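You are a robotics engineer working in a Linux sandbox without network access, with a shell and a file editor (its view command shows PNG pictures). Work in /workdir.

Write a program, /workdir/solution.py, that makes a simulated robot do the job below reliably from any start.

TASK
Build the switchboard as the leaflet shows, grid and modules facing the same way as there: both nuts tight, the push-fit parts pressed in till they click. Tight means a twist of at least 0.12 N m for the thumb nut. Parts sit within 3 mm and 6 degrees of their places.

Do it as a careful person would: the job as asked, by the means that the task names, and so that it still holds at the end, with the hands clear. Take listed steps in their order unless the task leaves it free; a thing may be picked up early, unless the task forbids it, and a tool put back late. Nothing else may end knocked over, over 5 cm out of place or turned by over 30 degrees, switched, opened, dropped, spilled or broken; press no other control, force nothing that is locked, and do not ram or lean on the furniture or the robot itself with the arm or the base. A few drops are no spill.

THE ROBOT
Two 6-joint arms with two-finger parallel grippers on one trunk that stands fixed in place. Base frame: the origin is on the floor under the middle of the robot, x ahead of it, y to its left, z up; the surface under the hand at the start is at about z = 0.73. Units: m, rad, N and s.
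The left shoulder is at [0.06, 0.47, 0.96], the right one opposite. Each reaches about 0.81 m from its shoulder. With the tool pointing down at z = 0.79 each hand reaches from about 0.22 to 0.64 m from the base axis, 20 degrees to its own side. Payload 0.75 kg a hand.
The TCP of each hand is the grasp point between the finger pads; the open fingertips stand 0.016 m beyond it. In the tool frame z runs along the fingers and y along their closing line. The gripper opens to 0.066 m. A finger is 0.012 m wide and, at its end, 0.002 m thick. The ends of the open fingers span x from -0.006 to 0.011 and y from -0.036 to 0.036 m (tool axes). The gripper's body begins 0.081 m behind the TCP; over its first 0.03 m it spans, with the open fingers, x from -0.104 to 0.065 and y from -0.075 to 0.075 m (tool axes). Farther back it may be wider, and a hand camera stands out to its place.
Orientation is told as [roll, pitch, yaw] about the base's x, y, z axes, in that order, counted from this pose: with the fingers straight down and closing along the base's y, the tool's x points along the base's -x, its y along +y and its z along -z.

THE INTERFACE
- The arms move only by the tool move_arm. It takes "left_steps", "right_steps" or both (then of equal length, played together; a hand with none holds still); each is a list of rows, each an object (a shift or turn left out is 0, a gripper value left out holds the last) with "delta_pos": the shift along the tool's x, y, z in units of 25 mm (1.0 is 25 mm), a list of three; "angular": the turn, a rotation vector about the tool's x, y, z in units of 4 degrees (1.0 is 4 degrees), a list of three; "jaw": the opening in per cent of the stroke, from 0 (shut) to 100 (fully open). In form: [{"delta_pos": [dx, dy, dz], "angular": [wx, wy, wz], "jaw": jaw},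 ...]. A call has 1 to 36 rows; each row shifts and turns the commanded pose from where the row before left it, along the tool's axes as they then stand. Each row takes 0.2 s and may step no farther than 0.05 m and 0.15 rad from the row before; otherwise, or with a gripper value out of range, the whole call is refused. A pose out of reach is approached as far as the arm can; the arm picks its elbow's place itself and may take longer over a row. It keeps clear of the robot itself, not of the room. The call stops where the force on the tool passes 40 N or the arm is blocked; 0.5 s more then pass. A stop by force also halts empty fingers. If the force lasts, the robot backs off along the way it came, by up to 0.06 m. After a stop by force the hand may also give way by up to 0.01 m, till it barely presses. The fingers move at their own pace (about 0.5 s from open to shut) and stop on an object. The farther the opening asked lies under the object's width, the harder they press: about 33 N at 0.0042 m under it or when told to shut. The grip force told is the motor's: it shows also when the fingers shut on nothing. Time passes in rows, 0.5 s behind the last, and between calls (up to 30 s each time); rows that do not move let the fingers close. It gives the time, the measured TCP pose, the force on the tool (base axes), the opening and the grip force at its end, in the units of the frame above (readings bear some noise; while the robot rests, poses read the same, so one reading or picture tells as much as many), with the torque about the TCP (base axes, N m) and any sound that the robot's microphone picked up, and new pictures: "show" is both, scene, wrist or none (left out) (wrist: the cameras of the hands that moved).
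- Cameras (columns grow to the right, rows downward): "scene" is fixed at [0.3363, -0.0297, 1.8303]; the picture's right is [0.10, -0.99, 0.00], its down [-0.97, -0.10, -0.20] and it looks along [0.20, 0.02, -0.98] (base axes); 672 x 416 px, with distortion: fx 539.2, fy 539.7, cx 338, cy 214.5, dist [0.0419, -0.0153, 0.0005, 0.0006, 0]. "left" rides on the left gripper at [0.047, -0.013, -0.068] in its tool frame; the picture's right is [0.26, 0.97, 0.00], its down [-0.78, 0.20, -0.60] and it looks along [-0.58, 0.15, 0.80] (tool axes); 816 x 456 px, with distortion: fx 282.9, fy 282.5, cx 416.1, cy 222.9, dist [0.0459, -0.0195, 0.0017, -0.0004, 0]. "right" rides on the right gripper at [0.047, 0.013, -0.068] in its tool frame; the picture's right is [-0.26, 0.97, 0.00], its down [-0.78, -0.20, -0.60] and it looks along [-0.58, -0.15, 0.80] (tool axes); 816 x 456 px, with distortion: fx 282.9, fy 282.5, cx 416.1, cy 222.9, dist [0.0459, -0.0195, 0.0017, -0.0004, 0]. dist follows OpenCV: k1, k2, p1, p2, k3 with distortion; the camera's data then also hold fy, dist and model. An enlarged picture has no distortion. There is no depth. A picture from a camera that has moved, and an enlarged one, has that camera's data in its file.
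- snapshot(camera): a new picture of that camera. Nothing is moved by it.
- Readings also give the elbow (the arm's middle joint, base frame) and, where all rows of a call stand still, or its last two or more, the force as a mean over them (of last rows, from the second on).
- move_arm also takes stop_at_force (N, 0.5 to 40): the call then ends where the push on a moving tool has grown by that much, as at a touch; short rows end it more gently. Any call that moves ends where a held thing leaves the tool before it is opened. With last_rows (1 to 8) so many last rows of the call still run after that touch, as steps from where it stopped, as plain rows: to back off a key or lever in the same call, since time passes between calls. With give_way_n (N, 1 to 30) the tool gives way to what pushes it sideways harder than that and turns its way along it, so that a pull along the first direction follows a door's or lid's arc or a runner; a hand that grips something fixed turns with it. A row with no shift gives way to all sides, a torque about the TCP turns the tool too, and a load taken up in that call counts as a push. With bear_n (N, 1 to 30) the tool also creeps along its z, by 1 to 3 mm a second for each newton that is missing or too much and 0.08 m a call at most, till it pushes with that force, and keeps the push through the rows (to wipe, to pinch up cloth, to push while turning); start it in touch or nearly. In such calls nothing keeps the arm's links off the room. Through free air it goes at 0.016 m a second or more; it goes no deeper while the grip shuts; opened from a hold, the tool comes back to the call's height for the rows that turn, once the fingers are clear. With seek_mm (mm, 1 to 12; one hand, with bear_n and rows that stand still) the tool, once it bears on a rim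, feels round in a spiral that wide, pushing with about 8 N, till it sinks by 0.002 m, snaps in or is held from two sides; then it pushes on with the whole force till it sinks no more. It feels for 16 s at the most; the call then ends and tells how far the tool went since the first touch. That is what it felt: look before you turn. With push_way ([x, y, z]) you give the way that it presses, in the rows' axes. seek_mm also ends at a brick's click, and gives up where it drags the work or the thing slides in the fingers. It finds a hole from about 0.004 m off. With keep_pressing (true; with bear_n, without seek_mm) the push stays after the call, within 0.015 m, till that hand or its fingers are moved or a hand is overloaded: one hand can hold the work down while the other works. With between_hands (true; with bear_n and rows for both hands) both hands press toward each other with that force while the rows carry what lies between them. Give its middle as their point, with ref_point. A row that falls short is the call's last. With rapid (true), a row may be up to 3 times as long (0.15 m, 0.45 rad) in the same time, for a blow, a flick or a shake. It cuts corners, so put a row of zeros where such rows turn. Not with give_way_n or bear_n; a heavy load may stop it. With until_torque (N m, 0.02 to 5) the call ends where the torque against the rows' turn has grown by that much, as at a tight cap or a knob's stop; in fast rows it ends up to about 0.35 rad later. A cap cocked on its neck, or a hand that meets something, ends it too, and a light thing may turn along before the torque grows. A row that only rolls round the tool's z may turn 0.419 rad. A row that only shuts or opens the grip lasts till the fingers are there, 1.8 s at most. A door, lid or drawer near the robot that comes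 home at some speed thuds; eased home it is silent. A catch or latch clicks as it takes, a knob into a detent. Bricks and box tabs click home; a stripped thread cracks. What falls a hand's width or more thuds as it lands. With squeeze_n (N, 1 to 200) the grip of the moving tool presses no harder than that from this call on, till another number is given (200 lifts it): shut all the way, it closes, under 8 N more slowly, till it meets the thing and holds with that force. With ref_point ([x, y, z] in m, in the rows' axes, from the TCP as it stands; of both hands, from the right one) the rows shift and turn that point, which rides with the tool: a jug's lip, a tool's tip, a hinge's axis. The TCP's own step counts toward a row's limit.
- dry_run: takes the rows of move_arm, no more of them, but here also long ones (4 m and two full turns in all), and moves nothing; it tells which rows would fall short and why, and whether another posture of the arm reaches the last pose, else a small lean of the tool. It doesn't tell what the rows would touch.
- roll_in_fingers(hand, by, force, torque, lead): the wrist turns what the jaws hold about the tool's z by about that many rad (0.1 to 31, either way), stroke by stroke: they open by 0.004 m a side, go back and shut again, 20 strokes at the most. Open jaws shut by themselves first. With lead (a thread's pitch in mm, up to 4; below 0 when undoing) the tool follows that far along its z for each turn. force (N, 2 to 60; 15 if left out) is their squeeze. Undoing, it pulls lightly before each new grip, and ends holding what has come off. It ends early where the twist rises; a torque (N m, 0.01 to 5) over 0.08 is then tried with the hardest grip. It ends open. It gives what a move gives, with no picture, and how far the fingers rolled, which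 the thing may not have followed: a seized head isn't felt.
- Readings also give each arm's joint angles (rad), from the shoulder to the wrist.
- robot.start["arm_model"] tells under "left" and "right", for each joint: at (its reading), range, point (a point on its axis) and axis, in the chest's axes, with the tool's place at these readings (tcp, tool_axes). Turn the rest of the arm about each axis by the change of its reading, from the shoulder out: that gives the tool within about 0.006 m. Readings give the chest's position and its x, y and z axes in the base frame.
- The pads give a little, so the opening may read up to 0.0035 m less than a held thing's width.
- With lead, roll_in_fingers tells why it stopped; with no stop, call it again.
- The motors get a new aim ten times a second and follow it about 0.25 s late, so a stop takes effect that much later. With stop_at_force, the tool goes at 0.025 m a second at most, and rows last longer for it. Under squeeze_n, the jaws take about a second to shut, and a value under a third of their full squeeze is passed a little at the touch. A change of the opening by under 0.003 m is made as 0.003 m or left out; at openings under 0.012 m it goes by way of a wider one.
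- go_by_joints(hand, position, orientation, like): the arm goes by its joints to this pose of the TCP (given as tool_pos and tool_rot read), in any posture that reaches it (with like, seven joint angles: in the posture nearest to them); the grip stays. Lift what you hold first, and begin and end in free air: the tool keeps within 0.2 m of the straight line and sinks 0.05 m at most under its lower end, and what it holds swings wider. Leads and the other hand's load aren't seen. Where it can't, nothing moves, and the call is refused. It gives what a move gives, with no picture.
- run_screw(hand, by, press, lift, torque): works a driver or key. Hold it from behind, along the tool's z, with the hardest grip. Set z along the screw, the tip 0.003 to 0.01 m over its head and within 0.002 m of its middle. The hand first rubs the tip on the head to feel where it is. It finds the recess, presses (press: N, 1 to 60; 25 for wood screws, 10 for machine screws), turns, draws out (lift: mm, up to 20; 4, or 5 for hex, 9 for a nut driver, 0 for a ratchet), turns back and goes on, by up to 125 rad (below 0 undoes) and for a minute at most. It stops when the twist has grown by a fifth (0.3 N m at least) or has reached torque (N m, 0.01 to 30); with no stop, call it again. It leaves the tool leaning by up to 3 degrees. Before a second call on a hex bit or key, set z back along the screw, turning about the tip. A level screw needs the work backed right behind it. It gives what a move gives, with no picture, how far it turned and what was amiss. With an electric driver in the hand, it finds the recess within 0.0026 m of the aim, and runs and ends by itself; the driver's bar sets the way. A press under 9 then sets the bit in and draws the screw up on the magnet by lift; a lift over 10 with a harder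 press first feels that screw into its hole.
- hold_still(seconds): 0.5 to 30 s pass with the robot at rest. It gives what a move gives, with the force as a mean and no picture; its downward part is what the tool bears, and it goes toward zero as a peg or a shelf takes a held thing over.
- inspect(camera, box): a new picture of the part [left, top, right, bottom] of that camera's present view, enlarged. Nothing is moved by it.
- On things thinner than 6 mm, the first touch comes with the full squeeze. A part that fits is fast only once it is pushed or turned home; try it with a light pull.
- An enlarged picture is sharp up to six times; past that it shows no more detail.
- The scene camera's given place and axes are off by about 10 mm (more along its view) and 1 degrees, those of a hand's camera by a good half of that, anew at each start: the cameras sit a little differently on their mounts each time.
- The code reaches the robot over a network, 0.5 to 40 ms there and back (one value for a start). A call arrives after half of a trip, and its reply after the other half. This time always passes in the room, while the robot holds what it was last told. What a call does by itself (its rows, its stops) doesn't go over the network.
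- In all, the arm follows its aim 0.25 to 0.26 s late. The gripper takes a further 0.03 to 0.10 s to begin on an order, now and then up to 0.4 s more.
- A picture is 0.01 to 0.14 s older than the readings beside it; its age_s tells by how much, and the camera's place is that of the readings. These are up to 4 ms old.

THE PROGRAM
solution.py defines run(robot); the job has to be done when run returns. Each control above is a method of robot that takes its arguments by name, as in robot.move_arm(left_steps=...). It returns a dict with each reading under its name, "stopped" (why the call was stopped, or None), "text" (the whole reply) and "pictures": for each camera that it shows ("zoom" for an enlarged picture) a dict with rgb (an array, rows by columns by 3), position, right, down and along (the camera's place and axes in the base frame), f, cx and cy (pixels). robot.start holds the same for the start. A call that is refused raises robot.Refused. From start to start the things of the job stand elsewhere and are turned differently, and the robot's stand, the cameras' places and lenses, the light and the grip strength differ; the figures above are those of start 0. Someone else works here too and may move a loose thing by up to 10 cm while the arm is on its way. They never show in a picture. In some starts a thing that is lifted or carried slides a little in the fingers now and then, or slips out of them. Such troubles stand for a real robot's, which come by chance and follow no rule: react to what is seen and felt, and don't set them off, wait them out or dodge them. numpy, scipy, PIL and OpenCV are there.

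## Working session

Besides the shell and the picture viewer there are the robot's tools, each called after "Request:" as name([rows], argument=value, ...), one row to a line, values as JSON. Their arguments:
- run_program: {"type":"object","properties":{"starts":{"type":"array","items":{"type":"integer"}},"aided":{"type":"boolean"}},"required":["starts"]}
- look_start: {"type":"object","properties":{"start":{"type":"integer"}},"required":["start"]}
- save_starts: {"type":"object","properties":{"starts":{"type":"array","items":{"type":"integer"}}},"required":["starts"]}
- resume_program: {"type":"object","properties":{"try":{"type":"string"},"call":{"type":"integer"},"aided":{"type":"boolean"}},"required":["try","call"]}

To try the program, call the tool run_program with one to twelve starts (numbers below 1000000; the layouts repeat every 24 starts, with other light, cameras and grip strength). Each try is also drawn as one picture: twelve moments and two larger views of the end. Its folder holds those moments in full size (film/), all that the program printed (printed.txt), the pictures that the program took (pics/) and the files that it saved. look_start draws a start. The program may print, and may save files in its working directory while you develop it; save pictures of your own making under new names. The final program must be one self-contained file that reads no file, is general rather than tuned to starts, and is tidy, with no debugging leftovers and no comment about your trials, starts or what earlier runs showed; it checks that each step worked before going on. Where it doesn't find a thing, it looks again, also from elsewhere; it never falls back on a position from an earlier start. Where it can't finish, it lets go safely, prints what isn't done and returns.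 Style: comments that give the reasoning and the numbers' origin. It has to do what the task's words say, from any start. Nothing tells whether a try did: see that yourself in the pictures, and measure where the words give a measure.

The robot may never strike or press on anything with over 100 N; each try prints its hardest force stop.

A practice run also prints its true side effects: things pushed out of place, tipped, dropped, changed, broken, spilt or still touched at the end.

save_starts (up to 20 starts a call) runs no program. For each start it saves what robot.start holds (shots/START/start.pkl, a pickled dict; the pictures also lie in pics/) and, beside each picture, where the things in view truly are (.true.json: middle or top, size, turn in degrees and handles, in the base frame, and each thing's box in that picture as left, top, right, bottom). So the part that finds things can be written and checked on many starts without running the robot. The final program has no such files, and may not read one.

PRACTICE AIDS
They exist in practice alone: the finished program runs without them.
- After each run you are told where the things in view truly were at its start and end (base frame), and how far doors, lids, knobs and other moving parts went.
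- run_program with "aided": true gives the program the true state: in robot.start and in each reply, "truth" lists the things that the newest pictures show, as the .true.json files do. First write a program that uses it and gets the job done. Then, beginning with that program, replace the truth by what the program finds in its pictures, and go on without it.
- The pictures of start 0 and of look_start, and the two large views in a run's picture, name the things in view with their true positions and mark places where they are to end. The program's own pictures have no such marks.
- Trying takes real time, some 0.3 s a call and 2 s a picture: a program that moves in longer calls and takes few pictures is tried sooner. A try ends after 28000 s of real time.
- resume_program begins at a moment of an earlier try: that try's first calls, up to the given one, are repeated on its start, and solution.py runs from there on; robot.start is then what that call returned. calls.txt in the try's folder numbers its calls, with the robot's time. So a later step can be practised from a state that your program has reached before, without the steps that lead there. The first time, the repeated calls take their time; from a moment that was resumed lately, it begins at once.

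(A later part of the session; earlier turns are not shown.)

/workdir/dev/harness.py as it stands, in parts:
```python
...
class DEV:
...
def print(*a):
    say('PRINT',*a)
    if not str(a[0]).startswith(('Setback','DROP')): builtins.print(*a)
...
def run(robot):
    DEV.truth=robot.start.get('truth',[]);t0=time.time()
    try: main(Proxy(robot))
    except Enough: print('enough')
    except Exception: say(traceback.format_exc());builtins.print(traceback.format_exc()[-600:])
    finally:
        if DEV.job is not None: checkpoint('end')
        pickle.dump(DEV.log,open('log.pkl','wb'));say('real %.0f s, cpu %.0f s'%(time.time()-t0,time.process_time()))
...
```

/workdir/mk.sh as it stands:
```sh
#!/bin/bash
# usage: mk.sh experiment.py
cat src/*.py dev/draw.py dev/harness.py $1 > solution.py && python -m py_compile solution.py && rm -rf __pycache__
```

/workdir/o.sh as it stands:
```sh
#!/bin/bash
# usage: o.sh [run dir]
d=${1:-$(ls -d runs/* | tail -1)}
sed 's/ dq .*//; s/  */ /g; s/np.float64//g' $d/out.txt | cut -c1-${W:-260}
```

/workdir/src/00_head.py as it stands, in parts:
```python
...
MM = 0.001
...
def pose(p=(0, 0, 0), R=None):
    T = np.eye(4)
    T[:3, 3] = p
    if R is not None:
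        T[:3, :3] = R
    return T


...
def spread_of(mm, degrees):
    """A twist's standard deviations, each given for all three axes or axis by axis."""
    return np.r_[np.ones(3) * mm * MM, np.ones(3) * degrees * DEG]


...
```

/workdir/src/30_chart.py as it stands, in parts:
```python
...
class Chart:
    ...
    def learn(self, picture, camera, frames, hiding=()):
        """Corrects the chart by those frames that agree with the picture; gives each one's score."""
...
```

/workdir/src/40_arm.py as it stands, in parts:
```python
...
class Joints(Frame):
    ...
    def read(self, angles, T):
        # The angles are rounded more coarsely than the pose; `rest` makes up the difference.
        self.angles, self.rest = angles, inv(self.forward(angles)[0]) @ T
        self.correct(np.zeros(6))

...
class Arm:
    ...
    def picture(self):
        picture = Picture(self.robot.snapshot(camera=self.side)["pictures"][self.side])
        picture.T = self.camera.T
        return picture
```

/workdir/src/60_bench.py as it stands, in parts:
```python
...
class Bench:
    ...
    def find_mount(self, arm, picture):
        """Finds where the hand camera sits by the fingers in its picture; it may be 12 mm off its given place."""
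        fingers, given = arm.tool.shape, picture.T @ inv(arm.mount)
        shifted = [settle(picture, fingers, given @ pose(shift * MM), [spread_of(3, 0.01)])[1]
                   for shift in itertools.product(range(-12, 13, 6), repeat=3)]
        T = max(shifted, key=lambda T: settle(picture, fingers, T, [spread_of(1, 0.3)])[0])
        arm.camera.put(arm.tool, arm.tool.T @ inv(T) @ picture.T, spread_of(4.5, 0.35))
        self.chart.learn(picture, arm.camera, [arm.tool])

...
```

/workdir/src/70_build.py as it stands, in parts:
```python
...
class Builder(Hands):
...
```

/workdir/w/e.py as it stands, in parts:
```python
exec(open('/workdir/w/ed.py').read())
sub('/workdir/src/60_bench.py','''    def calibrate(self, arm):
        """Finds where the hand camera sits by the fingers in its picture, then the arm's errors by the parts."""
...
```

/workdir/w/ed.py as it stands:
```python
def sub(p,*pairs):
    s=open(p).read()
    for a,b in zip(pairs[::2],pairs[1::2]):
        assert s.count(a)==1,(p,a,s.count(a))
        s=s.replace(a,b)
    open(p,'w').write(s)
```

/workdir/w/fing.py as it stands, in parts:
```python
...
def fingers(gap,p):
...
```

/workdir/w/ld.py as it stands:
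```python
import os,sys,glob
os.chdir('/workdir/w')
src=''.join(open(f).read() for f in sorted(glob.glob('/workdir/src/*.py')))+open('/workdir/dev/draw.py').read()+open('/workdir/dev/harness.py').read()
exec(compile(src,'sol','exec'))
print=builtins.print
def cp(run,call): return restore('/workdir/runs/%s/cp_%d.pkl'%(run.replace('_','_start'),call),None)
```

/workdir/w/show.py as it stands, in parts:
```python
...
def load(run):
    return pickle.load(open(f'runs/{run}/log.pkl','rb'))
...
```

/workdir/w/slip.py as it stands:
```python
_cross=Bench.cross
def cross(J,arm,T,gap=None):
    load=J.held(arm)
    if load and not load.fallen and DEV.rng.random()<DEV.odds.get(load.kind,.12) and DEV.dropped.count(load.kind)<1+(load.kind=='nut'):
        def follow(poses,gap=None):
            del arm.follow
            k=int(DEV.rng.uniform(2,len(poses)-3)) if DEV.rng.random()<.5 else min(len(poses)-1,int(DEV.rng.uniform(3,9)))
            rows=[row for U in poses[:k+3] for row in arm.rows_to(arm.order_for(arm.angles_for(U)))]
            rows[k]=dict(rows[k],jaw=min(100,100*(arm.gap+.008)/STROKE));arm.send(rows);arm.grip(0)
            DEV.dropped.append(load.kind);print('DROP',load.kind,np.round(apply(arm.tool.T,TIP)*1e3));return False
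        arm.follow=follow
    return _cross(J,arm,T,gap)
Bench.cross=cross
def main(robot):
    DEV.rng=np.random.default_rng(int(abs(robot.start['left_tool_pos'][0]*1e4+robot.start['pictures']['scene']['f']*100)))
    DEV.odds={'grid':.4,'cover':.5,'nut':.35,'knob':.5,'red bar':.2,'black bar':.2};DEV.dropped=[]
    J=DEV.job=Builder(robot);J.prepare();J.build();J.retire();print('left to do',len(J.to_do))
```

Request:
run_program(starts=[64,65,66,67,68,69,70,71], aided=true)

```text
start 64: the program ran to its end; ended at 16 s after 31 calls; force stops 0; side effects: none; picture: runs/041_start64/film.png
truly, at the start (base frame, m): switchboard case middle [0.601, -0.021, 0.755], turned -92.0 degrees; module grid middle [0.702, 0.229, 0.737], turned -84.0 degrees; red terminal bar middle [0.443, 0.04, 0.738], turned -95.0 degrees; black terminal bar middle [0.476, -0.08, 0.738], turned -71.0 degrees; thumb nut middle [0.462, -0.153, 0.735], turned -92.0 degrees; thumb nut middle [0.433, -0.196, 0.735], turned -112.0 degrees; pilot module middle [0.567, -0.291, 0.746], turned -87.0 degrees; switch module middle [0.548, 0.321, 0.747], turned -81.0 degrees; switch module middle [0.584, 0.255, 0.747], turned -91.0 degrees; fan regulator middle [0.549, -0.184, 0.749], turned -84.0 degrees; fuse module middle [0.493, -0.328, 0.746], turned -95.0 degrees; switch module middle [0.555, 0.204, 0.747], turned -99.0 degrees; outlet module middle [0.396, 0.178, 0.745], turned -87.0 degrees; outlet module middle [0.466, 0.247, 0.745], turned -77.0 degrees; switch module middle [0.502, 0.121, 0.747], turned -97.0 degrees; regulator knob middle [0.487, -0.283, 0.737], turned -110.0 degrees
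truly, at the end (base frame, m): switchboard case middle [0.601, -0.021, 0.755], turned -92.0 degrees; module grid middle [0.702, 0.229, 0.737], turned -84.0 degrees; red terminal bar middle [0.443, 0.04, 0.738], turned -95.0 degrees; black terminal bar middle [0.476, -0.08, 0.738], turned -71.0 degrees; thumb nut middle [0.462, -0.153, 0.735], turned -92.0 degrees; thumb nut middle [0.433, -0.196, 0.735], turned -112.0 degrees; pilot module middle [0.567, -0.291, 0.746], turned -87.0 degrees; switch module middle [0.548, 0.321, 0.747], turned -81.0 degrees; switch module middle [0.584, 0.255, 0.747], turned -91.0 degrees; fan regulator middle [0.549, -0.184, 0.749], turned -84.0 degrees; fuse module middle [0.493, -0.328, 0.746], turned -95.0 degrees; switch module middle [0.555, 0.204, 0.747], turned -99.0 degrees; outlet module middle [0.396, 0.178, 0.745], turned -87.0 degrees; outlet module middle [0.466, 0.247, 0.745], turned -77.0 degrees; switch module middle [0.502, 0.121, 0.747], turned -97.0 degrees; regulator knob middle [0.487, -0.283, 0.737], turned -110.0 degrees
nt('left to do',len(J.to_do))
                             ~~~~~~~~~^^
  File "solution.py", line 1952, in prepare
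    self.calibrate(arm)
    ~~~~~~~~~~~~~~^^^^^
  File "solution.py", line 2070, in g
    r=f(self,*a,**k)
  File "solution.py", line 1454, in calibrate
    self.find_mount(arm, picture)
    ~~~~~~~~~~~~~~~^^^^^^^^^^^^^^
  File "solution.py", line 1441, in find_mount
    shifted = [settle(picture, fingers, given @ pose(shift * MM), [spread_of(3, 0.01)])[1]
                                                     ~~~~~~^~~~
TypeError: can't multiply sequence by non-int of type 'float'

start 65: the program ran to its end; ended at 17 s after 31 calls; force stops 0; side effects: none; picture: runs/041_start65/film.png
truly, at the start (base frame, m): switchboard case middle [0.644, -0.015, 0.755], turned -112.0 degrees; module grid middle [0.708, 0.269, 0.737], turned -80.0 degrees; red terminal bar middle [0.458, 0.054, 0.738], turned -95.0 degrees; black terminal bar middle [0.458, -0.026, 0.738], turned -101.0 degrees; thumb nut middle [0.462, -0.129, 0.735], turned -62.0 degrees; thumb nut middle [0.508, -0.218, 0.735], turned -59.0 degrees; pilot module middle [0.561, -0.259, 0.746], turned -92.0 degrees; switch module middle [0.542, 0.314, 0.747], turned -115.0 degrees; switch module middle [0.505, 0.254, 0.747], turned -74.0 degrees; fan regulator middle [0.563, -0.202, 0.749], turned -89.0 degrees; fuse module middle [0.533, -0.342, 0.746], turned -110.0 degrees; switch module middle [0.57, 0.217, 0.747], turned -86.0 degrees; outlet module middle [0.408, 0.275, 0.745], turned -69.0 degrees; outlet module middle [0.477, 0.184, 0.745], turned -51.0 degrees; switch module middle [0.494, 0.121, 0.747], turned -91.0 degrees; regulator knob middle [0.477, -0.297, 0.737], turned -55.0 degrees
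truly, at the end (base frame, m): switchboard case middle [0.644, -0.015, 0.755], turned -112.0 degrees; module grid middle [0.708, 0.269, 0.737], turned -80.0 degrees; red terminal bar middle [0.458, 0.054, 0.738], turned -95.0 degrees; black terminal bar middle [0.458, -0.026, 0.738], turned -101.0 degrees; thumb nut middle [0.462, -0.129, 0.735], turned -62.0 degrees; thumb nut middle [0.508, -0.218, 0.735], turned -59.0 degrees; pilot module middle [0.561, -0.259, 0.746], turned -92.0 degrees; switch module middle [0.542, 0.314, 0.747], turned -115.0 degrees; switch module middle [0.505, 0.254, 0.747], turned -74.0 degrees; fan regulator middle [0.563, -0.202, 0.749], turned -89.0 degrees; fuse module middle [0.533, -0.342, 0.746], turned -110.0 degrees; switch module middle [0.57, 0.217, 0.747], turned -86.0 degrees; outlet module middle [0.408, 0.275, 0.745], turned -69.0 degrees; outlet module middle [0.477, 0.184, 0.745], turned -51.0 degrees; switch module middle [0.494, 0.121, 0.747], turned -91.0 degrees; regulator knob middle [0.477, -0.297, 0.737], turned -55.0 degrees
nt('left to do',len(J.to_do))
                             ~~~~~~~~~^^
  File "solution.py", line 1952, in prepare
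    self.calibrate(arm)
    ~~~~~~~~~~~~~~^^^^^
  File "solution.py", line 2070, in g
    r=f(self,*a,**k)
  File "solution.py", line 1454, in calibrate
    self.find_mount(arm, picture)
    ~~~~~~~~~~~~~~~^^^^^^^^^^^^^^
  File "solution.py", line 1441, in find_mount
    shifted = [settle(picture, fingers, given @ pose(shift * MM), [spread_of(3, 0.01)])[1]
                                                     ~~~~~~^~~~
TypeError: can't multiply sequence by non-int of type 'float'

start 66: the program ran to its end; ended at 16 s after 29 calls; force stops 0; side effects: none; picture: runs/041_start66/film.png
truly, at the start (base frame, m): switchboard case middle [0.633, -0.004, 0.755], turned -94.0 degrees; module grid middle [0.69, 0.259, 0.737], turned -95.0 degrees; red terminal bar middle [0.481, 0.04, 0.738], turned -71.0 degrees; black terminal bar middle [0.525, -0.092, 0.738], turned -92.0 degrees; thumb nut middle [0.566, -0.151, 0.735], turned -99.0 degrees; thumb nut middle [0.429, -0.171, 0.735], turned -75.0 degrees; pilot module middle [0.585, -0.253, 0.746], turned -79.0 degrees; switch module middle [0.548, 0.345, 0.747], turned -94.0 degrees; switch module middle [0.468, 0.271, 0.747], turned -63.0 degrees; fan regulator middle [0.437, -0.058, 0.749], turned -124.0 degrees; fuse module middle [0.496, -0.322, 0.746], turned -117.0 degrees; switch module middle [0.572, 0.21, 0.747], turned -80.0 degrees; outlet module middle [0.371, 0.176, 0.745], turned -75.0 degrees; outlet module middle [0.492, 0.167, 0.745], turned -59.0 degrees; switch module middle [0.5, 0.101, 0.747], turned -97.0 degrees; regulator knob middle [0.505, -0.175, 0.737], turned -116.0 degrees
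truly, at the end (base frame, m): switchboard case middle [0.633, -0.004, 0.755], turned -94.0 degrees; module grid middle [0.69, 0.259, 0.737], turned -95.0 degrees; red terminal bar middle [0.481, 0.04, 0.738], turned -71.0 degrees; black terminal bar middle [0.525, -0.092, 0.738], turned -92.0 degrees; thumb nut middle [0.566, -0.151, 0.735], turned -99.0 degrees; thumb nut middle [0.429, -0.171, 0.735], turned -75.0 degrees; pilot module middle [0.585, -0.253, 0.746], turned -79.0 degrees; switch module middle [0.548, 0.345, 0.747], turned -94.0 degrees; switch module middle [0.468, 0.271, 0.747], turned -63.0 degrees; fan regulator middle [0.437, -0.058, 0.749], turned -124.0 degrees; fuse module middle [0.496, -0.322, 0.746], turned -117.0 degrees; switch module middle [0.572, 0.21, 0.747], turned -80.0 degrees; outlet module middle [0.371, 0.176, 0.745], turned -75.0 degrees; outlet module middle [0.492, 0.167, 0.745], turned -59.0 degrees; switch module middle [0.5, 0.101, 0.747], turned -97.0 degrees; regulator knob middle [0.505, -0.175, 0.737], turned -116.0 degrees
nt('left to do',len(J.to_do))
                             ~~~~~~~~~^^
  File "solution.py", line 1952, in prepare
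    self.calibrate(arm)
    ~~~~~~~~~~~~~~^^^^^
  File "solution.py", line 2070, in g
    r=f(self,*a,**k)
  File "solution.py", line 1454, in calibrate
    self.find_mount(arm, picture)
    ~~~~~~~~~~~~~~~^^^^^^^^^^^^^^
  File "solution.py", line 1441, in find_mount
    shifted = [settle(picture, fingers, given @ pose(shift * MM), [spread_of(3, 0.01)])[1]
                                                     ~~~~~~^~~~
TypeError: can't multiply sequence by non-int of type 'float'

start 67: the program ran to its end; ended at 18 s after 40 calls; force stops 0; side effects: none; picture: runs/041_start67/film.png
truly, at the start (base frame, m): switchboard case middle [0.605, -0.004, 0.755], turned -99.0 degrees; module grid middle [0.689, 0.252, 0.737], turned -87.0 degrees; red terminal bar middle [0.443, 0.052, 0.738], turned -87.0 degrees; black terminal bar middle [0.457, -0.036, 0.738], turned -88.0 degrees; thumb nut middle [0.424, -0.11, 0.735], turned -105.0 degrees; thumb nut middle [0.486, -0.111, 0.735], turned -83.0 degrees; pilot module middle [0.587, -0.288, 0.746], turned -105.0 degrees; switch module middle [0.472, 0.264, 0.747], turned -114.0 degrees; switch module middle [0.483, 0.216, 0.747], turned -94.0 degrees; fan regulator middle [0.58, -0.183, 0.749], turned -70.0 degrees; fuse module middle [0.499, -0.333, 0.746], turned -74.0 degrees; switch module middle [0.498, 0.146, 0.747], turned -65.0 degrees; outlet module middle [0.389, 0.215, 0.745], turned -81.0 degrees; outlet module middle [0.391, 0.136, 0.745], turned -112.0 degrees; switch module middle [0.573, 0.14, 0.747], turned -95.0 degrees; regulator knob middle [0.401, -0.238, 0.737], turned -123.0 degrees
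truly, at the end (base frame, m): switchboard case middle [0.605, -0.004, 0.755], turned -99.0 degrees; module grid middle [0.689, 0.252, 0.737], turned -87.0 degrees; red terminal bar middle [0.443, 0.052, 0.738], turned -87.0 degrees; black terminal bar middle [0.457, -0.036, 0.738], turned -88.0 degrees; thumb nut middle [0.424, -0.11, 0.735], turned -105.0 degrees; thumb nut middle [0.486, -0.111, 0.735], turned -83.0 degrees; pilot module middle [0.587, -0.288, 0.746], turned -105.0 degrees; switch module middle [0.472, 0.264, 0.747], turned -114.0 degrees; switch module middle [0.483, 0.216, 0.747], turned -94.0 degrees; fan regulator middle [0.58, -0.183, 0.749], turned -70.0 degrees; fuse module middle [0.499, -0.333, 0.746], turned -74.0 degrees; switch module middle [0.498, 0.146, 0.747], turned -65.0 degrees; outlet module middle [0.389, 0.215, 0.745], turned -81.0 degrees; outlet module middle [0.391, 0.136, 0.745], turned -112.0 degrees; switch module middle [0.573, 0.14, 0.747], turned -95.0 degrees; regulator knob middle [0.401, -0.238, 0.737], turned -123.0 degrees
nt('left to do',len(J.to_do))
                             ~~~~~~~~~^^
  File "solution.py", line 1952, in prepare
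    self.calibrate(arm)
    ~~~~~~~~~~~~~~^^^^^
  File "solution.py", line 2070, in g
    r=f(self,*a,**k)
  File "solution.py", line 1454, in calibrate
    self.find_mount(arm, picture)
    ~~~~~~~~~~~~~~~^^^^^^^^^^^^^^
  File "solution.py", line 1441, in find_mount
    shifted = [settle(picture, fingers, given @ pose(shift * MM), [spread_of(3, 0.01)])[1]
                                                     ~~~~~~^~~~
TypeError: can't multiply sequence by non-int of type 'float'

start 68: the program ran to its end; ended at 17 s after 29 calls; force stops 0; side effects: none; picture: runs/041_start68/film.png
truly, at the start (base frame, m): switchboard case middle [0.604, 0.009, 0.755], turned -95.0 degrees; module grid middle [0.694, 0.26, 0.737], turned -100.0 degrees; red terminal bar middle [0.453, 0.017, 0.738], turned -58.0 degrees; black terminal bar middle [0.451, -0.086, 0.738], turned -121.0 degrees; thumb nut middle [0.482, -0.149, 0.735], turned -121.0 degrees; thumb nut middle [0.396, -0.144, 0.735], turned -61.0 degrees; pilot module middle [0.568, -0.28, 0.746], turned -97.0 degrees; switch module middle [0.564, 0.33, 0.747], turned -107.0 degrees; switch module middle [0.561, 0.267, 0.747], turned -96.0 degrees; fan regulator middle [0.546, -0.166, 0.749], turned -91.0 degrees; fuse module middle [0.454, -0.318, 0.746], turned -107.0 degrees; switch module middle [0.504, 0.156, 0.747], turned -73.0 degrees; outlet module middle [0.484, 0.309, 0.745], turned -119.0 degrees; outlet module middle [0.362, 0.098, 0.745], turned -79.0 degrees; switch module middle [0.568, 0.173, 0.747], turned -84.0 degrees; regulator knob middle [0.386, -0.201, 0.737], turned -113.0 degrees
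truly, at the end (base frame, m): switchboard case middle [0.604, 0.009, 0.755], turned -95.0 degrees; module grid middle [0.694, 0.26, 0.737], turned -100.0 degrees; red terminal bar middle [0.453, 0.017, 0.738], turned -58.0 degrees; black terminal bar middle [0.451, -0.086, 0.738], turned -121.0 degrees; thumb nut middle [0.482, -0.149, 0.735], turned -121.0 degrees; thumb nut middle [0.396, -0.144, 0.735], turned -61.0 degrees; pilot module middle [0.568, -0.28, 0.746], turned -97.0 degrees; switch module middle [0.564, 0.33, 0.747], turned -107.0 degrees; switch module middle [0.561, 0.267, 0.747], turned -96.0 degrees; fan regulator middle [0.546, -0.166, 0.749], turned -91.0 degrees; fuse module middle [0.454, -0.318, 0.746], turned -107.0 degrees; switch module middle [0.504, 0.156, 0.747], turned -73.0 degrees; outlet module middle [0.484, 0.309, 0.745], turned -119.0 degrees; outlet module middle [0.362, 0.098, 0.745], turned -79.0 degrees; switch module middle [0.568, 0.173, 0.747], turned -84.0 degrees; regulator knob middle [0.386, -0.201, 0.737], turned -113.0 degrees
nt('left to do',len(J.to_do))
                             ~~~~~~~~~^^
  File "solution.py", line 1952, in prepare
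    self.calibrate(arm)
    ~~~~~~~~~~~~~~^^^^^
  File "solution.py", line 2070, in g
    r=f(self,*a,**k)
  File "solution.py", line 1454, in calibrate
    self.find_mount(arm, picture)
    ~~~~~~~~~~~~~~~^^^^^^^^^^^^^^
  File "solution.py", line 1441, in find_mount
    shifted = [settle(picture, fingers, given @ pose(shift * MM), [spread_of(3, 0.01)])[1]
                                                     ~~~~~~^~~~
TypeError: can't multiply sequence by non-int of type 'float'

start 69: the program ran to its end; ended at 18 s after 37 calls; force stops 0; side effects: none; picture: runs/041_start69/film.png
truly, at the start (base frame, m): switchboard case middle [0.62, -0.022, 0.755], turned -90.0 degrees; module grid middle [0.699, 0.235, 0.737], turned -86.0 degrees; red terminal bar middle [0.462, 0.097, 0.738], turned -106.0 degrees; black terminal bar middle [0.506, -0.074, 0.738], turned -71.0 degrees; thumb nut middle [0.578, -0.168, 0.735], turned -74.0 degrees; thumb nut middle [0.455, -0.186, 0.735], turned -74.0 degrees; pilot module middle [0.558, -0.217, 0.746], turned -117.0 degrees; switch module middle [0.503, 0.205, 0.747], turned -94.0 degrees; switch module middle [0.504, 0.266, 0.747], turned -52.0 degrees; fan regulator middle [0.436, -0.054, 0.749], turned -127.0 degrees; fuse module middle [0.477, -0.317, 0.746], turned -108.0 degrees; switch module middle [0.57, 0.205, 0.747], turned -65.0 degrees; outlet module middle [0.383, 0.168, 0.745], turned -57.0 degrees; outlet module middle [0.359, 0.095, 0.745], turned -101.0 degrees; switch module middle [0.457, 0.031, 0.747], turned -79.0 degrees; regulator knob middle [0.473, -0.225, 0.737], turned -80.0 degrees
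truly, at the end (base frame, m): switchboard case middle [0.62, -0.022, 0.755], turned -90.0 degrees; module grid middle [0.699, 0.235, 0.737], turned -86.0 degrees; red terminal bar middle [0.462, 0.097, 0.738], turned -106.0 degrees; black terminal bar middle [0.506, -0.074, 0.738], turned -71.0 degrees; thumb nut middle [0.578, -0.168, 0.735], turned -74.0 degrees; thumb nut middle [0.455, -0.186, 0.735], turned -74.0 degrees; pilot module middle [0.558, -0.217, 0.746], turned -117.0 degrees; switch module middle [0.503, 0.205, 0.747], turned -94.0 degrees; switch module middle [0.504, 0.266, 0.747], turned -52.0 degrees; fan regulator middle [0.436, -0.054, 0.749], turned -127.0 degrees; fuse module middle [0.477, -0.317, 0.746], turned -108.0 degrees; switch module middle [0.57, 0.205, 0.747], turned -65.0 degrees; outlet module middle [0.383, 0.168, 0.745], turned -57.0 degrees; outlet module middle [0.359, 0.095, 0.745], turned -101.0 degrees; switch module middle [0.457, 0.031, 0.747], turned -79.0 degrees; regulator knob middle [0.473, -0.225, 0.737], turned -80.0 degrees
nt('left to do',len(J.to_do))
                             ~~~~~~~~~^^
  File "solution.py", line 1952, in prepare
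    self.calibrate(arm)
    ~~~~~~~~~~~~~~^^^^^
  File "solution.py", line 2070, in g
    r=f(self,*a,**k)
  File "solution.py", line 1454, in calibrate
    self.find_mount(arm, picture)
    ~~~~~~~~~~~~~~~^^^^^^^^^^^^^^
  File "solution.py", line 1441, in find_mount
    shifted = [settle(picture, fingers, given @ pose(shift * MM), [spread_of(3, 0.01)])[1]
                                                     ~~~~~~^~~~
TypeError: can't multiply sequence by non-int of type 'float'

start 70: the program ran to its end; ended at 17 s after 31 calls; force stops 0; side effects: none; picture: runs/041_start70/film.png
truly, at the start (base frame, m): switchboard case middle [0.642, -0.02, 0.755], turned -99.0 degrees; module grid middle [0.692, 0.22, 0.737], turned -88.0 degrees; red terminal bar middle [0.482, 0.067, 0.738], turned -124.0 degrees; black terminal bar middle [0.45, -0.017, 0.738], turned -105.0 degrees; thumb nut middle [0.423, -0.114, 0.735], turned -64.0 degrees; thumb nut middle [0.467, -0.151, 0.735], turned -127.0 degrees; pilot module middle [0.561, -0.269, 0.746], turned -91.0 degrees; switch module middle [0.553, 0.331, 0.747], turned -63.0 degrees; switch module middle [0.479, 0.216, 0.747], turned -128.0 degrees; fan regulator middle [0.537, -0.178, 0.749], turned -93.0 degrees; fuse module middle [0.539, -0.357, 0.746], turned -90.0 degrees; switch module middle [0.55, 0.201, 0.747], turned -79.0 degrees; outlet module middle [0.441, 0.3, 0.745], turned -82.0 degrees; outlet module middle [0.432, 0.149, 0.745], turned -112.0 degrees; switch module middle [0.547, 0.133, 0.747], turned -82.0 degrees; regulator knob middle [0.509, -0.267, 0.737], turned -89.0 degrees
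truly, at the end (base frame, m): switchboard case middle [0.642, -0.02, 0.755], turned -99.0 degrees; module grid middle [0.692, 0.22, 0.737], turned -88.0 degrees; red terminal bar middle [0.482, 0.067, 0.738], turned -124.0 degrees; black terminal bar middle [0.45, -0.017, 0.738], turned -105.0 degrees; thumb nut middle [0.423, -0.114, 0.735], turned -64.0 degrees; thumb nut middle [0.467, -0.151, 0.735], turned -127.0 degrees; pilot module middle [0.561, -0.269, 0.746], turned -91.0 degrees; switch module middle [0.553, 0.331, 0.747], turned -63.0 degrees; switch module middle [0.479, 0.216, 0.747], turned -128.0 degrees; fan regulator middle [0.537, -0.178, 0.749], turned -93.0 degrees; fuse module middle [0.539, -0.357, 0.746], turned -90.0 degrees; switch module middle [0.55, 0.201, 0.747], turned -79.0 degrees; outlet module middle [0.441, 0.3, 0.745], turned -82.0 degrees; outlet module middle [0.432, 0.149, 0.745], turned -112.0 degrees; switch module middle [0.547, 0.133, 0.747], turned -82.0 degrees; regulator knob middle [0.509, -0.267, 0.737], turned -89.0 degrees
nt('left to do',len(J.to_do))
                             ~~~~~~~~~^^
  File "solution.py", line 1952, in prepare
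    self.calibrate(arm)
    ~~~~~~~~~~~~~~^^^^^
  File "solution.py", line 2070, in g
    r=f(self,*a,**k)
  File "solution.py", line 1454, in calibrate
    self.find_mount(arm, picture)
    ~~~~~~~~~~~~~~~^^^^^^^^^^^^^^
  File "solution.py", line 1441, in find_mount
    shifted = [settle(picture, fingers, given @ pose(shift * MM), [spread_of(3, 0.01)])[1]
                                                     ~~~~~~^~~~
TypeError: can't multiply sequence by non-int of type 'float'

start 71: the program ran to its end; ended at 19 s after 43 calls; force stops 0; side effects: none; picture: runs/041_start71/film.png
truly, at the start (base frame, m): switchboard case middle [0.636, -0.017, 0.755], turned -109.0 degrees; module grid middle [0.7, 0.25, 0.737], turned -88.0 degrees; red terminal bar middle [0.443, -0.022, 0.738], turned -119.0 degrees; black terminal bar middle [0.497, -0.041, 0.738], turned -91.0 degrees; thumb nut middle [0.481, -0.152, 0.735], turned -99.0 degrees; thumb nut middle [0.436, -0.102, 0.735], turned -115.0 degrees; pilot module middle [0.55, -0.257, 0.746], turned -83.0 degrees; switch module middle [0.491, 0.276, 0.747], turned -77.0 degrees; switch module middle [0.584, 0.271, 0.747], turned -89.0 degrees; fan regulator middle [0.57, -0.186, 0.749], turned -94.0 degrees; fuse module middle [0.566, -0.31, 0.746], turned -98.0 degrees; switch module middle [0.488, 0.224, 0.747], turned -98.0 degrees; outlet module middle [0.386, 0.234, 0.745], turned -117.0 degrees; outlet module middle [0.376, 0.147, 0.745], turned -106.0 degrees; switch module middle [0.458, 0.063, 0.747], turned -117.0 degrees; regulator knob middle [0.432, -0.256, 0.737], turned -97.0 degrees
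truly, at the end (base frame, m): switchboard case middle [0.636, -0.017, 0.755], turned -109.0 degrees; module grid middle [0.7, 0.25, 0.737], turned -88.0 degrees; red terminal bar middle [0.443, -0.022, 0.738], turned -119.0 degrees; black terminal bar middle [0.497, -0.041, 0.738], turned -91.0 degrees; thumb nut middle [0.481, -0.152, 0.735], turned -99.0 degrees; thumb nut middle [0.436, -0.102, 0.735], turned -115.0 degrees; pilot module middle [0.55, -0.257, 0.746], turned -83.0 degrees; switch module middle [0.491, 0.276, 0.747], turned -77.0 degrees; switch module middle [0.584, 0.271, 0.747], turned -89.0 degrees; fan regulator middle [0.57, -0.186, 0.749], turned -94.0 degrees; fuse module middle [0.566, -0.31, 0.746], turned -98.0 degrees; switch module middle [0.488, 0.224, 0.747], turned -98.0 degrees; outlet module middle [0.386, 0.234, 0.745], turned -117.0 degrees; outlet module middle [0.376, 0.147, 0.745], turned -106.0 degrees; switch module middle [0.458, 0.063, 0.747], turned -117.0 degrees; regulator knob middle [0.432, -0.256, 0.737], turned -97.0 degrees
nt('left to do',len(J.to_do))
                             ~~~~~~~~~^^
  File "solution.py", line 1952, in prepare
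    self.calibrate(arm)
    ~~~~~~~~~~~~~~^^^^^
  File "solution.py", line 2070, in g
    r=f(self,*a,**k)
  File "solution.py", line 1454, in calibrate
    self.find_mount(arm, picture)
    ~~~~~~~~~~~~~~~^^^^^^^^^^^^^^
  File "solution.py", line 1441, in find_mount
    shifted = [settle(picture, fingers, given @ pose(shift * MM), [spread_of(3, 0.01)])[1]
                                                     ~~~~~~^~~~
TypeError: can't multiply sequence by non-int of type 'float'
```

```bash
cd /workdir && python - <<'EOF'
exec(open('/workdir/w/ed.py').read())
sub('/workdir/src/60_bench.py','pose(shift * MM), [spread_of(3','pose(shift), [spread_of(3','itertools.product(range(-12, 13, 6), repeat=3)','itertools.product(np.arange(-12, 13, 6) * MM, repeat=3)')
sub('/workdir/dev/harness.py','format_exc()[-600:]','format_exc()[-120:]')
EOF
cat > w/t.py <<'EOF'
exec(open('/workdir/w/ld.py').read())
DEV.f=open('/dev/null','w');cv2.imwrite=lambda *a:0
class R:
    Refused=KeyError
    def __init__(s,st): s.start=st
    def __getattr__(s,n): return lambda **k:dict(s.start,stopped=None,text='')
for f in sorted(glob.glob('/workdir/shots/*/start.pkl'))[::3]:
    J=DEV.job=Builder(R(pickle.load(open(f,'rb'))));o=[]
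    for a in J.arms:
        p=a.picture();J.find_mount(a,p);o+=['%d'%(100*J.chart.learn(p,a.camera,[a.tool])[a.tool]),np.round((a.camera.local-a.mount)[:3,3]*1e3).astype(int)]
    print(f.split('/')[3],*o,end=' | ')
EOF
OMP_NUM_THREADS=1 timeout 500 python w/t.py; ./mk.sh w/slip.py
```

```text
0 93 [3 2 3] 95 [-6 -5  7] | 11 93 [-6  3  5] 98 [ 6  9 -9] | 14 97 [6 1 3] 91 [-5 -1 -1] | 17 94 [-4  3  8] 90 [ 3  5 -1] | 2 95 [ 0 -1  0] 96 [ 4  1 -5] | 22 94 [-8 -1 -5] 98 [ 2  1 -5] | 4 89 [ 7 -3 -6] 85 [ 5  0 -1] | 7 96 [-13   3  -3] 94 [-2 -7  2] | 
```

Request:
run_program(starts=[64,65,66,67,68,69], aided=true)

```text
start 64: the program ran to its end; ended at 1422 s after 1416 calls; force stops 0; side effects: none; picture: runs/042_start64/film.png
truly, at the start (base frame, m): switchboard case middle [0.601, -0.021, 0.755], turned -92.0 degrees; module grid middle [0.702, 0.229, 0.737], turned -84.0 degrees; red terminal bar middle [0.443, 0.04, 0.738], turned -95.0 degrees; black terminal bar middle [0.476, -0.08, 0.738], turned -71.0 degrees; thumb nut middle [0.462, -0.153, 0.735], turned -92.0 degrees; thumb nut middle [0.433, -0.196, 0.735], turned -112.0 degrees; pilot module middle [0.567, -0.291, 0.746], turned -87.0 degrees; switch module middle [0.548, 0.321, 0.747], turned -81.0 degrees; switch module middle [0.584, 0.255, 0.747], turned -91.0 degrees; fan regulator middle [0.549, -0.184, 0.749], turned -84.0 degrees; fuse module middle [0.493, -0.328, 0.746], turned -95.0 degrees; switch module middle [0.555, 0.204, 0.747], turned -99.0 degrees; outlet module middle [0.396, 0.178, 0.745], turned -87.0 degrees; outlet module middle [0.466, 0.247, 0.745], turned -77.0 degrees; switch module middle [0.502, 0.121, 0.747], turned -97.0 degrees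; regulator knob middle [0.487, -0.283, 0.737], turned -110.0 degrees
truly, at the end (base frame, m): switchboard case middle [0.355, -0.001, 0.755], turned -90.0 degrees; module grid middle [0.356, -0.001, 0.773], turned -90.0 degrees; pilot module middle [0.391, 0.062, 0.774], turned -90.0 degrees; switch module middle [0.391, 0.036, 0.775], turned -90.0 degrees; switch module middle [0.321, -0.063, 0.775], turned -90.0 degrees; fan regulator middle [0.391, -0.026, 0.777], turned -90.0 degrees; fuse module middle [0.391, -0.063, 0.775], turned -90.0 degrees; switch module middle [0.391, 0.01, 0.775], turned -90.0 degrees; outlet module middle [0.321, 0.024, 0.773], turned -90.0 degrees; outlet module middle [0.321, -0.025, 0.773], turned -90.0 degrees; switch module middle [0.321, 0.062, 0.775], turned -90.0 degrees; regulator knob middle [0.391, -0.026, 0.795], turned -50.0 degrees; cover plate middle [0.355, -0.001, 0.777], turned -90.0 degrees
left to do 0

start 65: the program ran to its end; ended at 1692 s after 1586 calls; force stops 0; side effects: none; picture: runs/042_start65/film.png
truly, at the start (base frame, m): switchboard case middle [0.644, -0.015, 0.755], turned -112.0 degrees; module grid middle [0.708, 0.269, 0.737], turned -80.0 degrees; red terminal bar middle [0.458, 0.054, 0.738], turned -95.0 degrees; black terminal bar middle [0.458, -0.026, 0.738], turned -101.0 degrees; thumb nut middle [0.462, -0.129, 0.735], turned -62.0 degrees; thumb nut middle [0.508, -0.218, 0.735], turned -59.0 degrees; pilot module middle [0.561, -0.259, 0.746], turned -92.0 degrees; switch module middle [0.542, 0.314, 0.747], turned -115.0 degrees; switch module middle [0.505, 0.254, 0.747], turned -74.0 degrees; fan regulator middle [0.563, -0.202, 0.749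], turned -89.0 degrees; fuse module middle [0.533, -0.342, 0.746], turned -110.0 degrees; switch module middle [0.57, 0.217, 0.747], turned -86.0 degrees; outlet module middle [0.408, 0.275, 0.745], turned -69.0 degrees; outlet module middle [0.477, 0.184, 0.745], turned -51.0 degrees; switch module middle [0.494, 0.121, 0.747], turned -91.0 degrees; regulator knob middle [0.477, -0.297, 0.737], turned -55.0 degrees
truly, at the end (base frame, m): switchboard case middle [0.344, 0.004, 0.755], turned -90.0 degrees; module grid middle [0.345, 0.005, 0.773], turned -90.0 degrees; pilot module middle [0.381, 0.067, 0.774], turned -90.0 degrees; switch module middle [0.311, 0.068, 0.775], turned -90.0 degrees; switch module middle [0.38, 0.041, 0.775], turned -90.0 degrees; fan regulator middle [0.38, -0.021, 0.777], turned -90.0 degrees; fuse module middle [0.38, -0.058, 0.775], turned -90.0 degrees; switch module middle [0.38, 0.016, 0.775], turned -91.0 degrees; outlet module middle [0.31, -0.019, 0.773], turned -90.0 degrees; outlet module middle [0.31, 0.03, 0.773], turned -91.0 degrees; switch module middle [0.31, -0.057, 0.775], turned -90.0 degrees; regulator knob middle [0.38, -0.021, 0.795], turned 115.0 degrees; cover plate middle [0.345, 0.004, 0.777], turned -90.0 degrees
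left to do 0

start 66: the program ran to its end; ended at 1532 s after 1419 calls; force stops 0; side effects: none; picture: runs/042_start66/film.png
truly, at the start (base frame, m): switchboard case middle [0.633, -0.004, 0.755], turned -94.0 degrees; module grid middle [0.69, 0.259, 0.737], turned -95.0 degrees; red terminal bar middle [0.481, 0.04, 0.738], turned -71.0 degrees; black terminal bar middle [0.525, -0.092, 0.738], turned -92.0 degrees; thumb nut middle [0.566, -0.151, 0.735], turned -99.0 degrees; thumb nut middle [0.429, -0.171, 0.735], turned -75.0 degrees; pilot module middle [0.585, -0.253, 0.746], turned -79.0 degrees; switch module middle [0.548, 0.345, 0.747], turned -94.0 degrees; switch module middle [0.468, 0.271, 0.747], turned -63.0 degrees; fan regulator middle [0.437, -0.058, 0.749], turned -124.0 degrees; fuse module middle [0.496, -0.322, 0.746], turned -117.0 degrees; switch module middle [0.572, 0.21, 0.747], turned -80.0 degrees; outlet module middle [0.371, 0.176, 0.745], turned -75.0 degrees; outlet module middle [0.492, 0.167, 0.745], turned -59.0 degrees; switch module middle [0.5, 0.101, 0.747], turned -97.0 degrees; regulator knob middle [0.505, -0.175, 0.737], turned -116.0 degrees
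truly, at the end (base frame, m): switchboard case middle [0.352, 0.002, 0.755], turned -91.0 degrees; module grid middle [0.353, 0.003, 0.773], turned -91.0 degrees; thumb nut middle [0.351, -0.084, 0.775], turned -50.0 degrees; pilot module middle [0.389, 0.065, 0.774], turned -91.0 degrees; switch module middle [0.319, 0.066, 0.775], turned -91.0 degrees; switch module middle [0.388, 0.014, 0.775], turned -91.0 degrees; fan regulator middle [0.388, -0.023, 0.777], turned -91.0 degrees; fuse module middle [0.387, -0.06, 0.775], turned -91.0 degrees; switch module middle [0.317, -0.059, 0.775], turned -91.0 degrees; outlet module middle [0.318, 0.028, 0.773], turned -91.0 degrees; outlet module middle [0.318, -0.021, 0.773], turned -91.0 degrees; switch module middle [0.388, 0.039, 0.775], turned -91.0 degrees; regulator knob middle [0.388, -0.023, 0.795], turned -109.0 degrees; cover plate middle [0.352, 0.002, 0.777], turned 89.0 degrees
left to do 0

start 67: the program ran to its end; ended at 1411 s after 1385 calls; force stops 0; side effects: none; picture: runs/042_start67/film.png
truly, at the start (base frame, m): switchboard case middle [0.605, -0.004, 0.755], turned -99.0 degrees; module grid middle [0.689, 0.252, 0.737], turned -87.0 degrees; red terminal bar middle [0.443, 0.052, 0.738], turned -87.0 degrees; black terminal bar middle [0.457, -0.036, 0.738], turned -88.0 degrees; thumb nut middle [0.424, -0.11, 0.735], turned -105.0 degrees; thumb nut middle [0.486, -0.111, 0.735], turned -83.0 degrees; pilot module middle [0.587, -0.288, 0.746], turned -105.0 degrees; switch module middle [0.472, 0.264, 0.747], turned -114.0 degrees; switch module middle [0.483, 0.216, 0.747], turned -94.0 degrees; fan regulator middle [0.58, -0.183, 0.749], turned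 -70.0 degrees; fuse module middle [0.499, -0.333, 0.746], turned -74.0 degrees; switch module middle [0.498, 0.146, 0.747], turned -65.0 degrees; outlet module middle [0.389, 0.215, 0.745], turned -81.0 degrees; outlet module middle [0.391, 0.136, 0.745], turned -112.0 degrees; switch module middle [0.573, 0.14, 0.747], turned -95.0 degrees; regulator knob middle [0.401, -0.238, 0.737], turned -123.0 degrees
truly, at the end (base frame, m): switchboard case middle [0.349, -0.002, 0.755], turned -90.0 degrees; module grid middle [0.35, -0.001, 0.773], turned -90.0 degrees; thumb nut middle [0.349, -0.088, 0.775], turned -118.0 degrees; pilot module middle [0.385, 0.061, 0.774], turned -90.0 degrees; switch module middle [0.315, 0.062, 0.775], turned -90.0 degrees; switch module middle [0.385, 0.035, 0.775], turned -90.0 degrees; fan regulator middle [0.385, -0.027, 0.777], turned -90.0 degrees; fuse module middle [0.385, -0.064, 0.775], turned -90.0 degrees; switch module middle [0.385, 0.01, 0.775], turned -90.0 degrees; outlet module middle [0.315, -0.025, 0.773], turned -90.0 degrees; outlet module middle [0.315, 0.024, 0.773], turned -90.0 degrees; switch module middle [0.315, -0.063, 0.775], turned -91.0 degrees; regulator knob middle [0.385, -0.027, 0.795], turned -94.0 degrees; cover plate middle [0.349, -0.002, 0.777], turned 90.0 degrees
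left to do 0

start 68: the program ran to its end; ended at 1503 s after 1446 calls; force stops 0; side effects: none; picture: runs/042_start68/film.png
truly, at the start (base frame, m): switchboard case middle [0.604, 0.009, 0.755], turned -95.0 degrees; module grid middle [0.694, 0.26, 0.737], turned -100.0 degrees; red terminal bar middle [0.453, 0.017, 0.738], turned -58.0 degrees; black terminal bar middle [0.451, -0.086, 0.738], turned -121.0 degrees; thumb nut middle [0.482, -0.149, 0.735], turned -121.0 degrees; thumb nut middle [0.396, -0.144, 0.735], turned -61.0 degrees; pilot module middle [0.568, -0.28, 0.746], turned -97.0 degrees; switch module middle [0.564, 0.33, 0.747], turned -107.0 degrees; switch module middle [0.561, 0.267, 0.747], turned -96.0 degrees; fan regulator middle [0.546, -0.166, 0.749], turned -91.0 degrees; fuse module middle [0.454, -0.318, 0.746], turned -107.0 degrees; switch module middle [0.504, 0.156, 0.747], turned -73.0 degrees; outlet module middle [0.484, 0.309, 0.745], turned -119.0 degrees; outlet module middle [0.362, 0.098, 0.745], turned -79.0 degrees; switch module middle [0.568, 0.173, 0.747], turned -84.0 degrees; regulator knob middle [0.386, -0.201, 0.737], turned -113.0 degrees
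truly, at the end (base frame, m): switchboard case middle [0.346, 0.003, 0.755], turned -89.0 degrees; module grid middle [0.346, 0.004, 0.773], turned -89.0 degrees; pilot module middle [0.38, 0.067, 0.774], turned -88.0 degrees; switch module middle [0.381, 0.015, 0.775], turned -89.0 degrees; switch module middle [0.31, 0.066, 0.775], turned -89.0 degrees; fan regulator middle [0.381, -0.021, 0.777], turned -89.0 degrees; fuse module middle [0.382, -0.058, 0.775], turned -89.0 degrees; switch module middle [0.381, 0.041, 0.775], turned -89.0 degrees; outlet module middle [0.311, -0.021, 0.773], turned -90.0 degrees; outlet module middle [0.311, 0.028, 0.773], turned -90.0 degrees; switch module middle [0.312, -0.059, 0.775], turned -89.0 degrees; regulator knob middle [0.381, -0.021, 0.795], turned -81.0 degrees; cover plate middle [0.346, 0.003, 0.777], turned -89.0 degrees
left to do 0

start 69: the program ran to its end; ended at 2618 s after 2535 calls; force stops 0; side effects: none; picture: runs/042_start69/film.png
truly, at the start (base frame, m): switchboard case middle [0.62, -0.022, 0.755], turned -90.0 degrees; module grid middle [0.699, 0.235, 0.737], turned -86.0 degrees; red terminal bar middle [0.462, 0.097, 0.738], turned -106.0 degrees; black terminal bar middle [0.506, -0.074, 0.738], turned -71.0 degrees; thumb nut middle [0.578, -0.168, 0.735], turned -74.0 degrees; thumb nut middle [0.455, -0.186, 0.735], turned -74.0 degrees; pilot module middle [0.558, -0.217, 0.746], turned -117.0 degrees; switch module middle [0.503, 0.205, 0.747], turned -94.0 degrees; switch module middle [0.504, 0.266, 0.747], turned -52.0 degrees; fan regulator middle [0.436, -0.054, 0.749], turned -127.0 degrees; fuse module middle [0.477, -0.317, 0.746], turned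 -108.0 degrees; switch module middle [0.57, 0.205, 0.747], turned -65.0 degrees; outlet module middle [0.383, 0.168, 0.745], turned -57.0 degrees; outlet module middle [0.359, 0.095, 0.745], turned -101.0 degrees; switch module middle [0.457, 0.031, 0.747], turned -79.0 degrees; regulator knob middle [0.473, -0.225, 0.737], turned -80.0 degrees
truly, at the end (base frame, m): switchboard case middle [0.343, -0.003, 0.755], turned -91.0 degrees; module grid middle [0.343, -0.002, 0.773], turned -91.0 degrees; thumb nut middle [0.34, -0.089, 0.775], turned -55.0 degrees; pilot module middle [0.379, 0.06, 0.774], turned 89.0 degrees; switch module middle [0.309, 0.061, 0.775], turned -91.0 degrees; switch module middle [0.306, -0.064, 0.775], turned -91.0 degrees; fan regulator middle [0.377, -0.029, 0.777], turned -91.0 degrees; fuse module middle [0.376, -0.065, 0.775], turned 89.0 degrees; switch module middle [0.378, 0.008, 0.775], turned -92.0 degrees; outlet module middle [0.307, -0.026, 0.773], turned -92.0 degrees; outlet module middle [0.308, 0.023, 0.773], turned -92.0 degrees; switch module middle [0.378, 0.034, 0.775], turned -91.0 degrees; regulator knob middle [0.377, -0.029, 0.795], turned -70.0 degrees; cover plate middle [0.343, -0.003, 0.777], turned -91.0 degrees
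left to do 0
```

```bash
cd /workdir && cat > ps.sh <<'EOF'
for d in runs/$1_*; do echo "--- $d"; W=170 ./o.sh $d | grep -E 'PRINT|Error|Refused|real|passed its limit|out of reach' | sed 's/^ //' | cut -d' ' -f1,4- | sed 's/Setback: the/!/; s/ slipped out of the fingers./~/; s/ is not where it was./?/' | grep -v '~' | cut -c1-60 | awk '{k=$0; sub(/^[0-9]+ /,"",k); if(k==p) printf "+"; else printf "|%s",$0; p=k}'; echo; done
EOF
chmod +x ps.sh; ./ps.sh 042
```

```text
--- runs/042_start64
|248 DROP switch [490. 330. 820.]|422 DROP grid [550. 169. 810.]|502 DROP nut [ 402. -147. 807.]|667 DROP nut [393. 27. 812.]|866 DROP outlet [457. 225. 827.]|929 DROP regulator [463. -85. 828.]|1416 left to do 0|1416 1502 s, cpu 122 s
--- runs/042_start65
|152 ! black bar?|555 DROP nut [ 491. -193. 805.]|1045 DROP switch [395. 48. 837.]|1418 DROP cover [ 581. -260. 829.]|1533 DROP knob [393. -28. 828.]|1586 left to do 0|1586 1793 s, cpu 151 s
--- runs/042_start66
|825 DROP regulator [385. -34. 829.]|1244 DROP knob [ 451. -161. 797.]|1285 DROP cover [ 576. -231. 835.]|1419 left to do 0|1419 1582 s, cpu 166 s
--- runs/042_start67
|143 DROP nut [ 370. -159. 767.]|1265 DROP cover [ 553. -203. 832.]|1385 left to do 0|1385 1455 s, cpu 111 s
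--- runs/042_start68
|105 DROP black bar [ 310. -178. 805.]|462 DROP nut [352. -81. 816.]|501 DROP nut [ 439. -119. 807.]|997 DROP switch [500. 380. 837.]|1446 left to do 0|1446 1555 s, cpu 109 s
--- runs/042_start69
|154 DROP switch [477. 250. 823.]|482 DROP grid [534. 154. 809.]|749 DROP nut [467. -7. 813.]|781 DROP nut [455. 3. 810.]|1039 DROP regulator [383. -29. 828.]|1155 ! regulator is not in the fingers as it should be.|1429 DROP pilot [484. -44. 837.]|1565 DROP fuse [ 470. -225. 839.]|1800 ! cover did not click.+++|1941 DROP knob [ 440. -126. 822.]|2417 ! knob?|2535 left to do 0|2535 2811 s, cpu 358 s
```

```bash
cd /workdir; W=140 ./o.sh runs/042_start69 | awk '$1>=1740' | grep -E '## (ins|press|tigh|pull|pick|set_d)|PRINT|heard|REL cover|TRUTH|adopt' | sed 's/^ //' | cut -d' ' -f1,3- | cut -c1-100 | head -64
```

```text
1745 ## pick cover@(582,-274) right c0.5 lean6 w24
1754 ## insert right cover@(581,-275)
1756 REL cover [-1.5 -0.3 33.9 0.1 0.3 -0. ]
1758 REL cover [-0.9 -0.2 13.4 0.2 0. 0.1]
1762 REL cover [-0.5 -0.8 6.4 0.2 -0.2 -0.2]
1766 REL cover [-0.1 -0.4 5.6 -0.3 0.1 0.4]
1770 REL cover [-0. 0.2 5.9 0.1 0. 0.1]
1775 REL cover [ 0.2 0.2 1.1 -0.5 -0.2 -0.1]
1775 TRUTH cover plate [0.342, -0.003, 0.778] -91.0 0 [0.767, 0.789]
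1775 ## press cover@(347,-4)
1777 REL cover [ 0.3 0.2 1.2 -0.5 -0.3 -0.1]
1800 REL cover [ 0.2 0.1 1.4 -0.9 -0.3 -0.3]
1800 TRUTH cover plate [0.342, -0.003, 0.778] -92.0 0 [0.767, 0.789]
1800 PRINT Setback: the cover did not click.
1807 ## press cover@(347,-4)
1809 REL cover [ 0.4 0.1 1.4 -0.9 -0.4 -0.3]
1829 REL cover [ 0.4 0.4 1.3 -1.2 -0. -0.2]
1829 TRUTH cover plate [0.342, -0.003, 0.778] -92.0 0 [0.767, 0.789]
1829 PRINT Setback: the cover did not click.
1836 ## press cover@(347,-4)
1838 REL cover [ 0.3 0.4 1.3 -1. -0.2 -0.3]
1861 REL cover [ 0.2 0.4 1.3 -0.9 -0.2 -0.1]
1861 TRUTH cover plate [0.343, -0.003, 0.778] -91.0 0 [0.767, 0.789]
1861 PRINT Setback: the cover did not click.
1868 ## press cover@(348,-4)
1870 REL cover [ 0.2 0.4 1.3 -0.8 -0.3 -0.2]
1896 REL cover [ 0.3 0.3 1.3 -1.2 -0.1 -0.2]
1896 TRUTH cover plate [0.342, -0.003, 0.778] -92.0 0 [0.767, 0.789]
1896 PRINT Setback: the cover did not click.
1903 ## press cover@(347,-4)
1905 REL cover [ 0.4 0.3 1.3 -1.1 -0.3 -0.3]
1919 move_arm {} | None | heard: snap
1925 REL cover [ 0.5 0.2 -0.2 -0.1 -0. 0. ]
1925 TRUTH cover plate [0.343, -0.003, 0.777] -91.0 0 [0.766, 0.788]
1930 ## pick knob@(451,-158) right c0.0 lean0 w24
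1939 ## insert right knob@(450,-159)
1941 PRINT DROP knob [ 440. -126. 822.]
1941 PRINT Setback: the knob slipped out of the fingers.
1952 adopt knob [ 472. -174. 737.] up [-0. -0. -1.]
1956 adopt knob [ 472. -173. 737.] up [-0. -0. -1.]
1957 ## pick knob@(472,-173) right c4.1 lean142 w23
1969 ## set_down right knob@(469,-173) [ 413. -206. 742.]
1985 adopt knob [ 413. -198. 742.] up [ 1. -0. -0.]
1989 adopt knob [ 412. -198. 742.] up [ 1. -0. -0.]
1990 ## pick knob@(415,-203) right c3.0 lean90 w14
1999 ## set_down right knob@(412,-202) [ 413. -206. 742.]
2014 adopt knob [ 410. -200. 742.] up [ 1. 0. -0.]
2018 adopt knob [ 409. -200. 742.] up [ 1. 0. -0.]
2019 ## pick knob@(412,-206) right c3.0 lean90 w14
2028 ## set_down right knob@(410,-204) [ 413. -206. 742.]
2045 adopt knob [ 402. -205. 742.] up [ 1. -0. -0.]
2049 adopt knob [ 401. -205. 742.] up [ 1. -0. -0.]
2050 ## pick knob@(404,-210) right c3.0 lean90 w14
2059 ## set_down right knob@(400,-212) [ 413. -206. 742.]
2074 adopt knob [ 415. -199. 742.] up [ 1. 0. -0.]
2078 adopt knob [ 414. -199. 742.] up [ 1. 0. -0.]
2079 ## pick knob@(418,-205) right c3.0 lean90 w14
2094 ## set_down right knob@(414,-204) [ 413. -206. 742.]
2109 adopt knob [ 413. -200. 742.] up [ 1. 0. -0.]
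2113 adopt knob [ 412. -200. 742.] up [ 1. 0. -0.]
2114 ## pick knob@(415,-205) right c3.0 lean90 w14
2123 ## set_down right knob@(411,-204) [ 413. -206. 742.]
2138 adopt knob [ 411. -199. 742.] up [ 1. 0. -0.]
2142 adopt knob [ 411. -199. 742.] up [ 1. 0. -0.]
```

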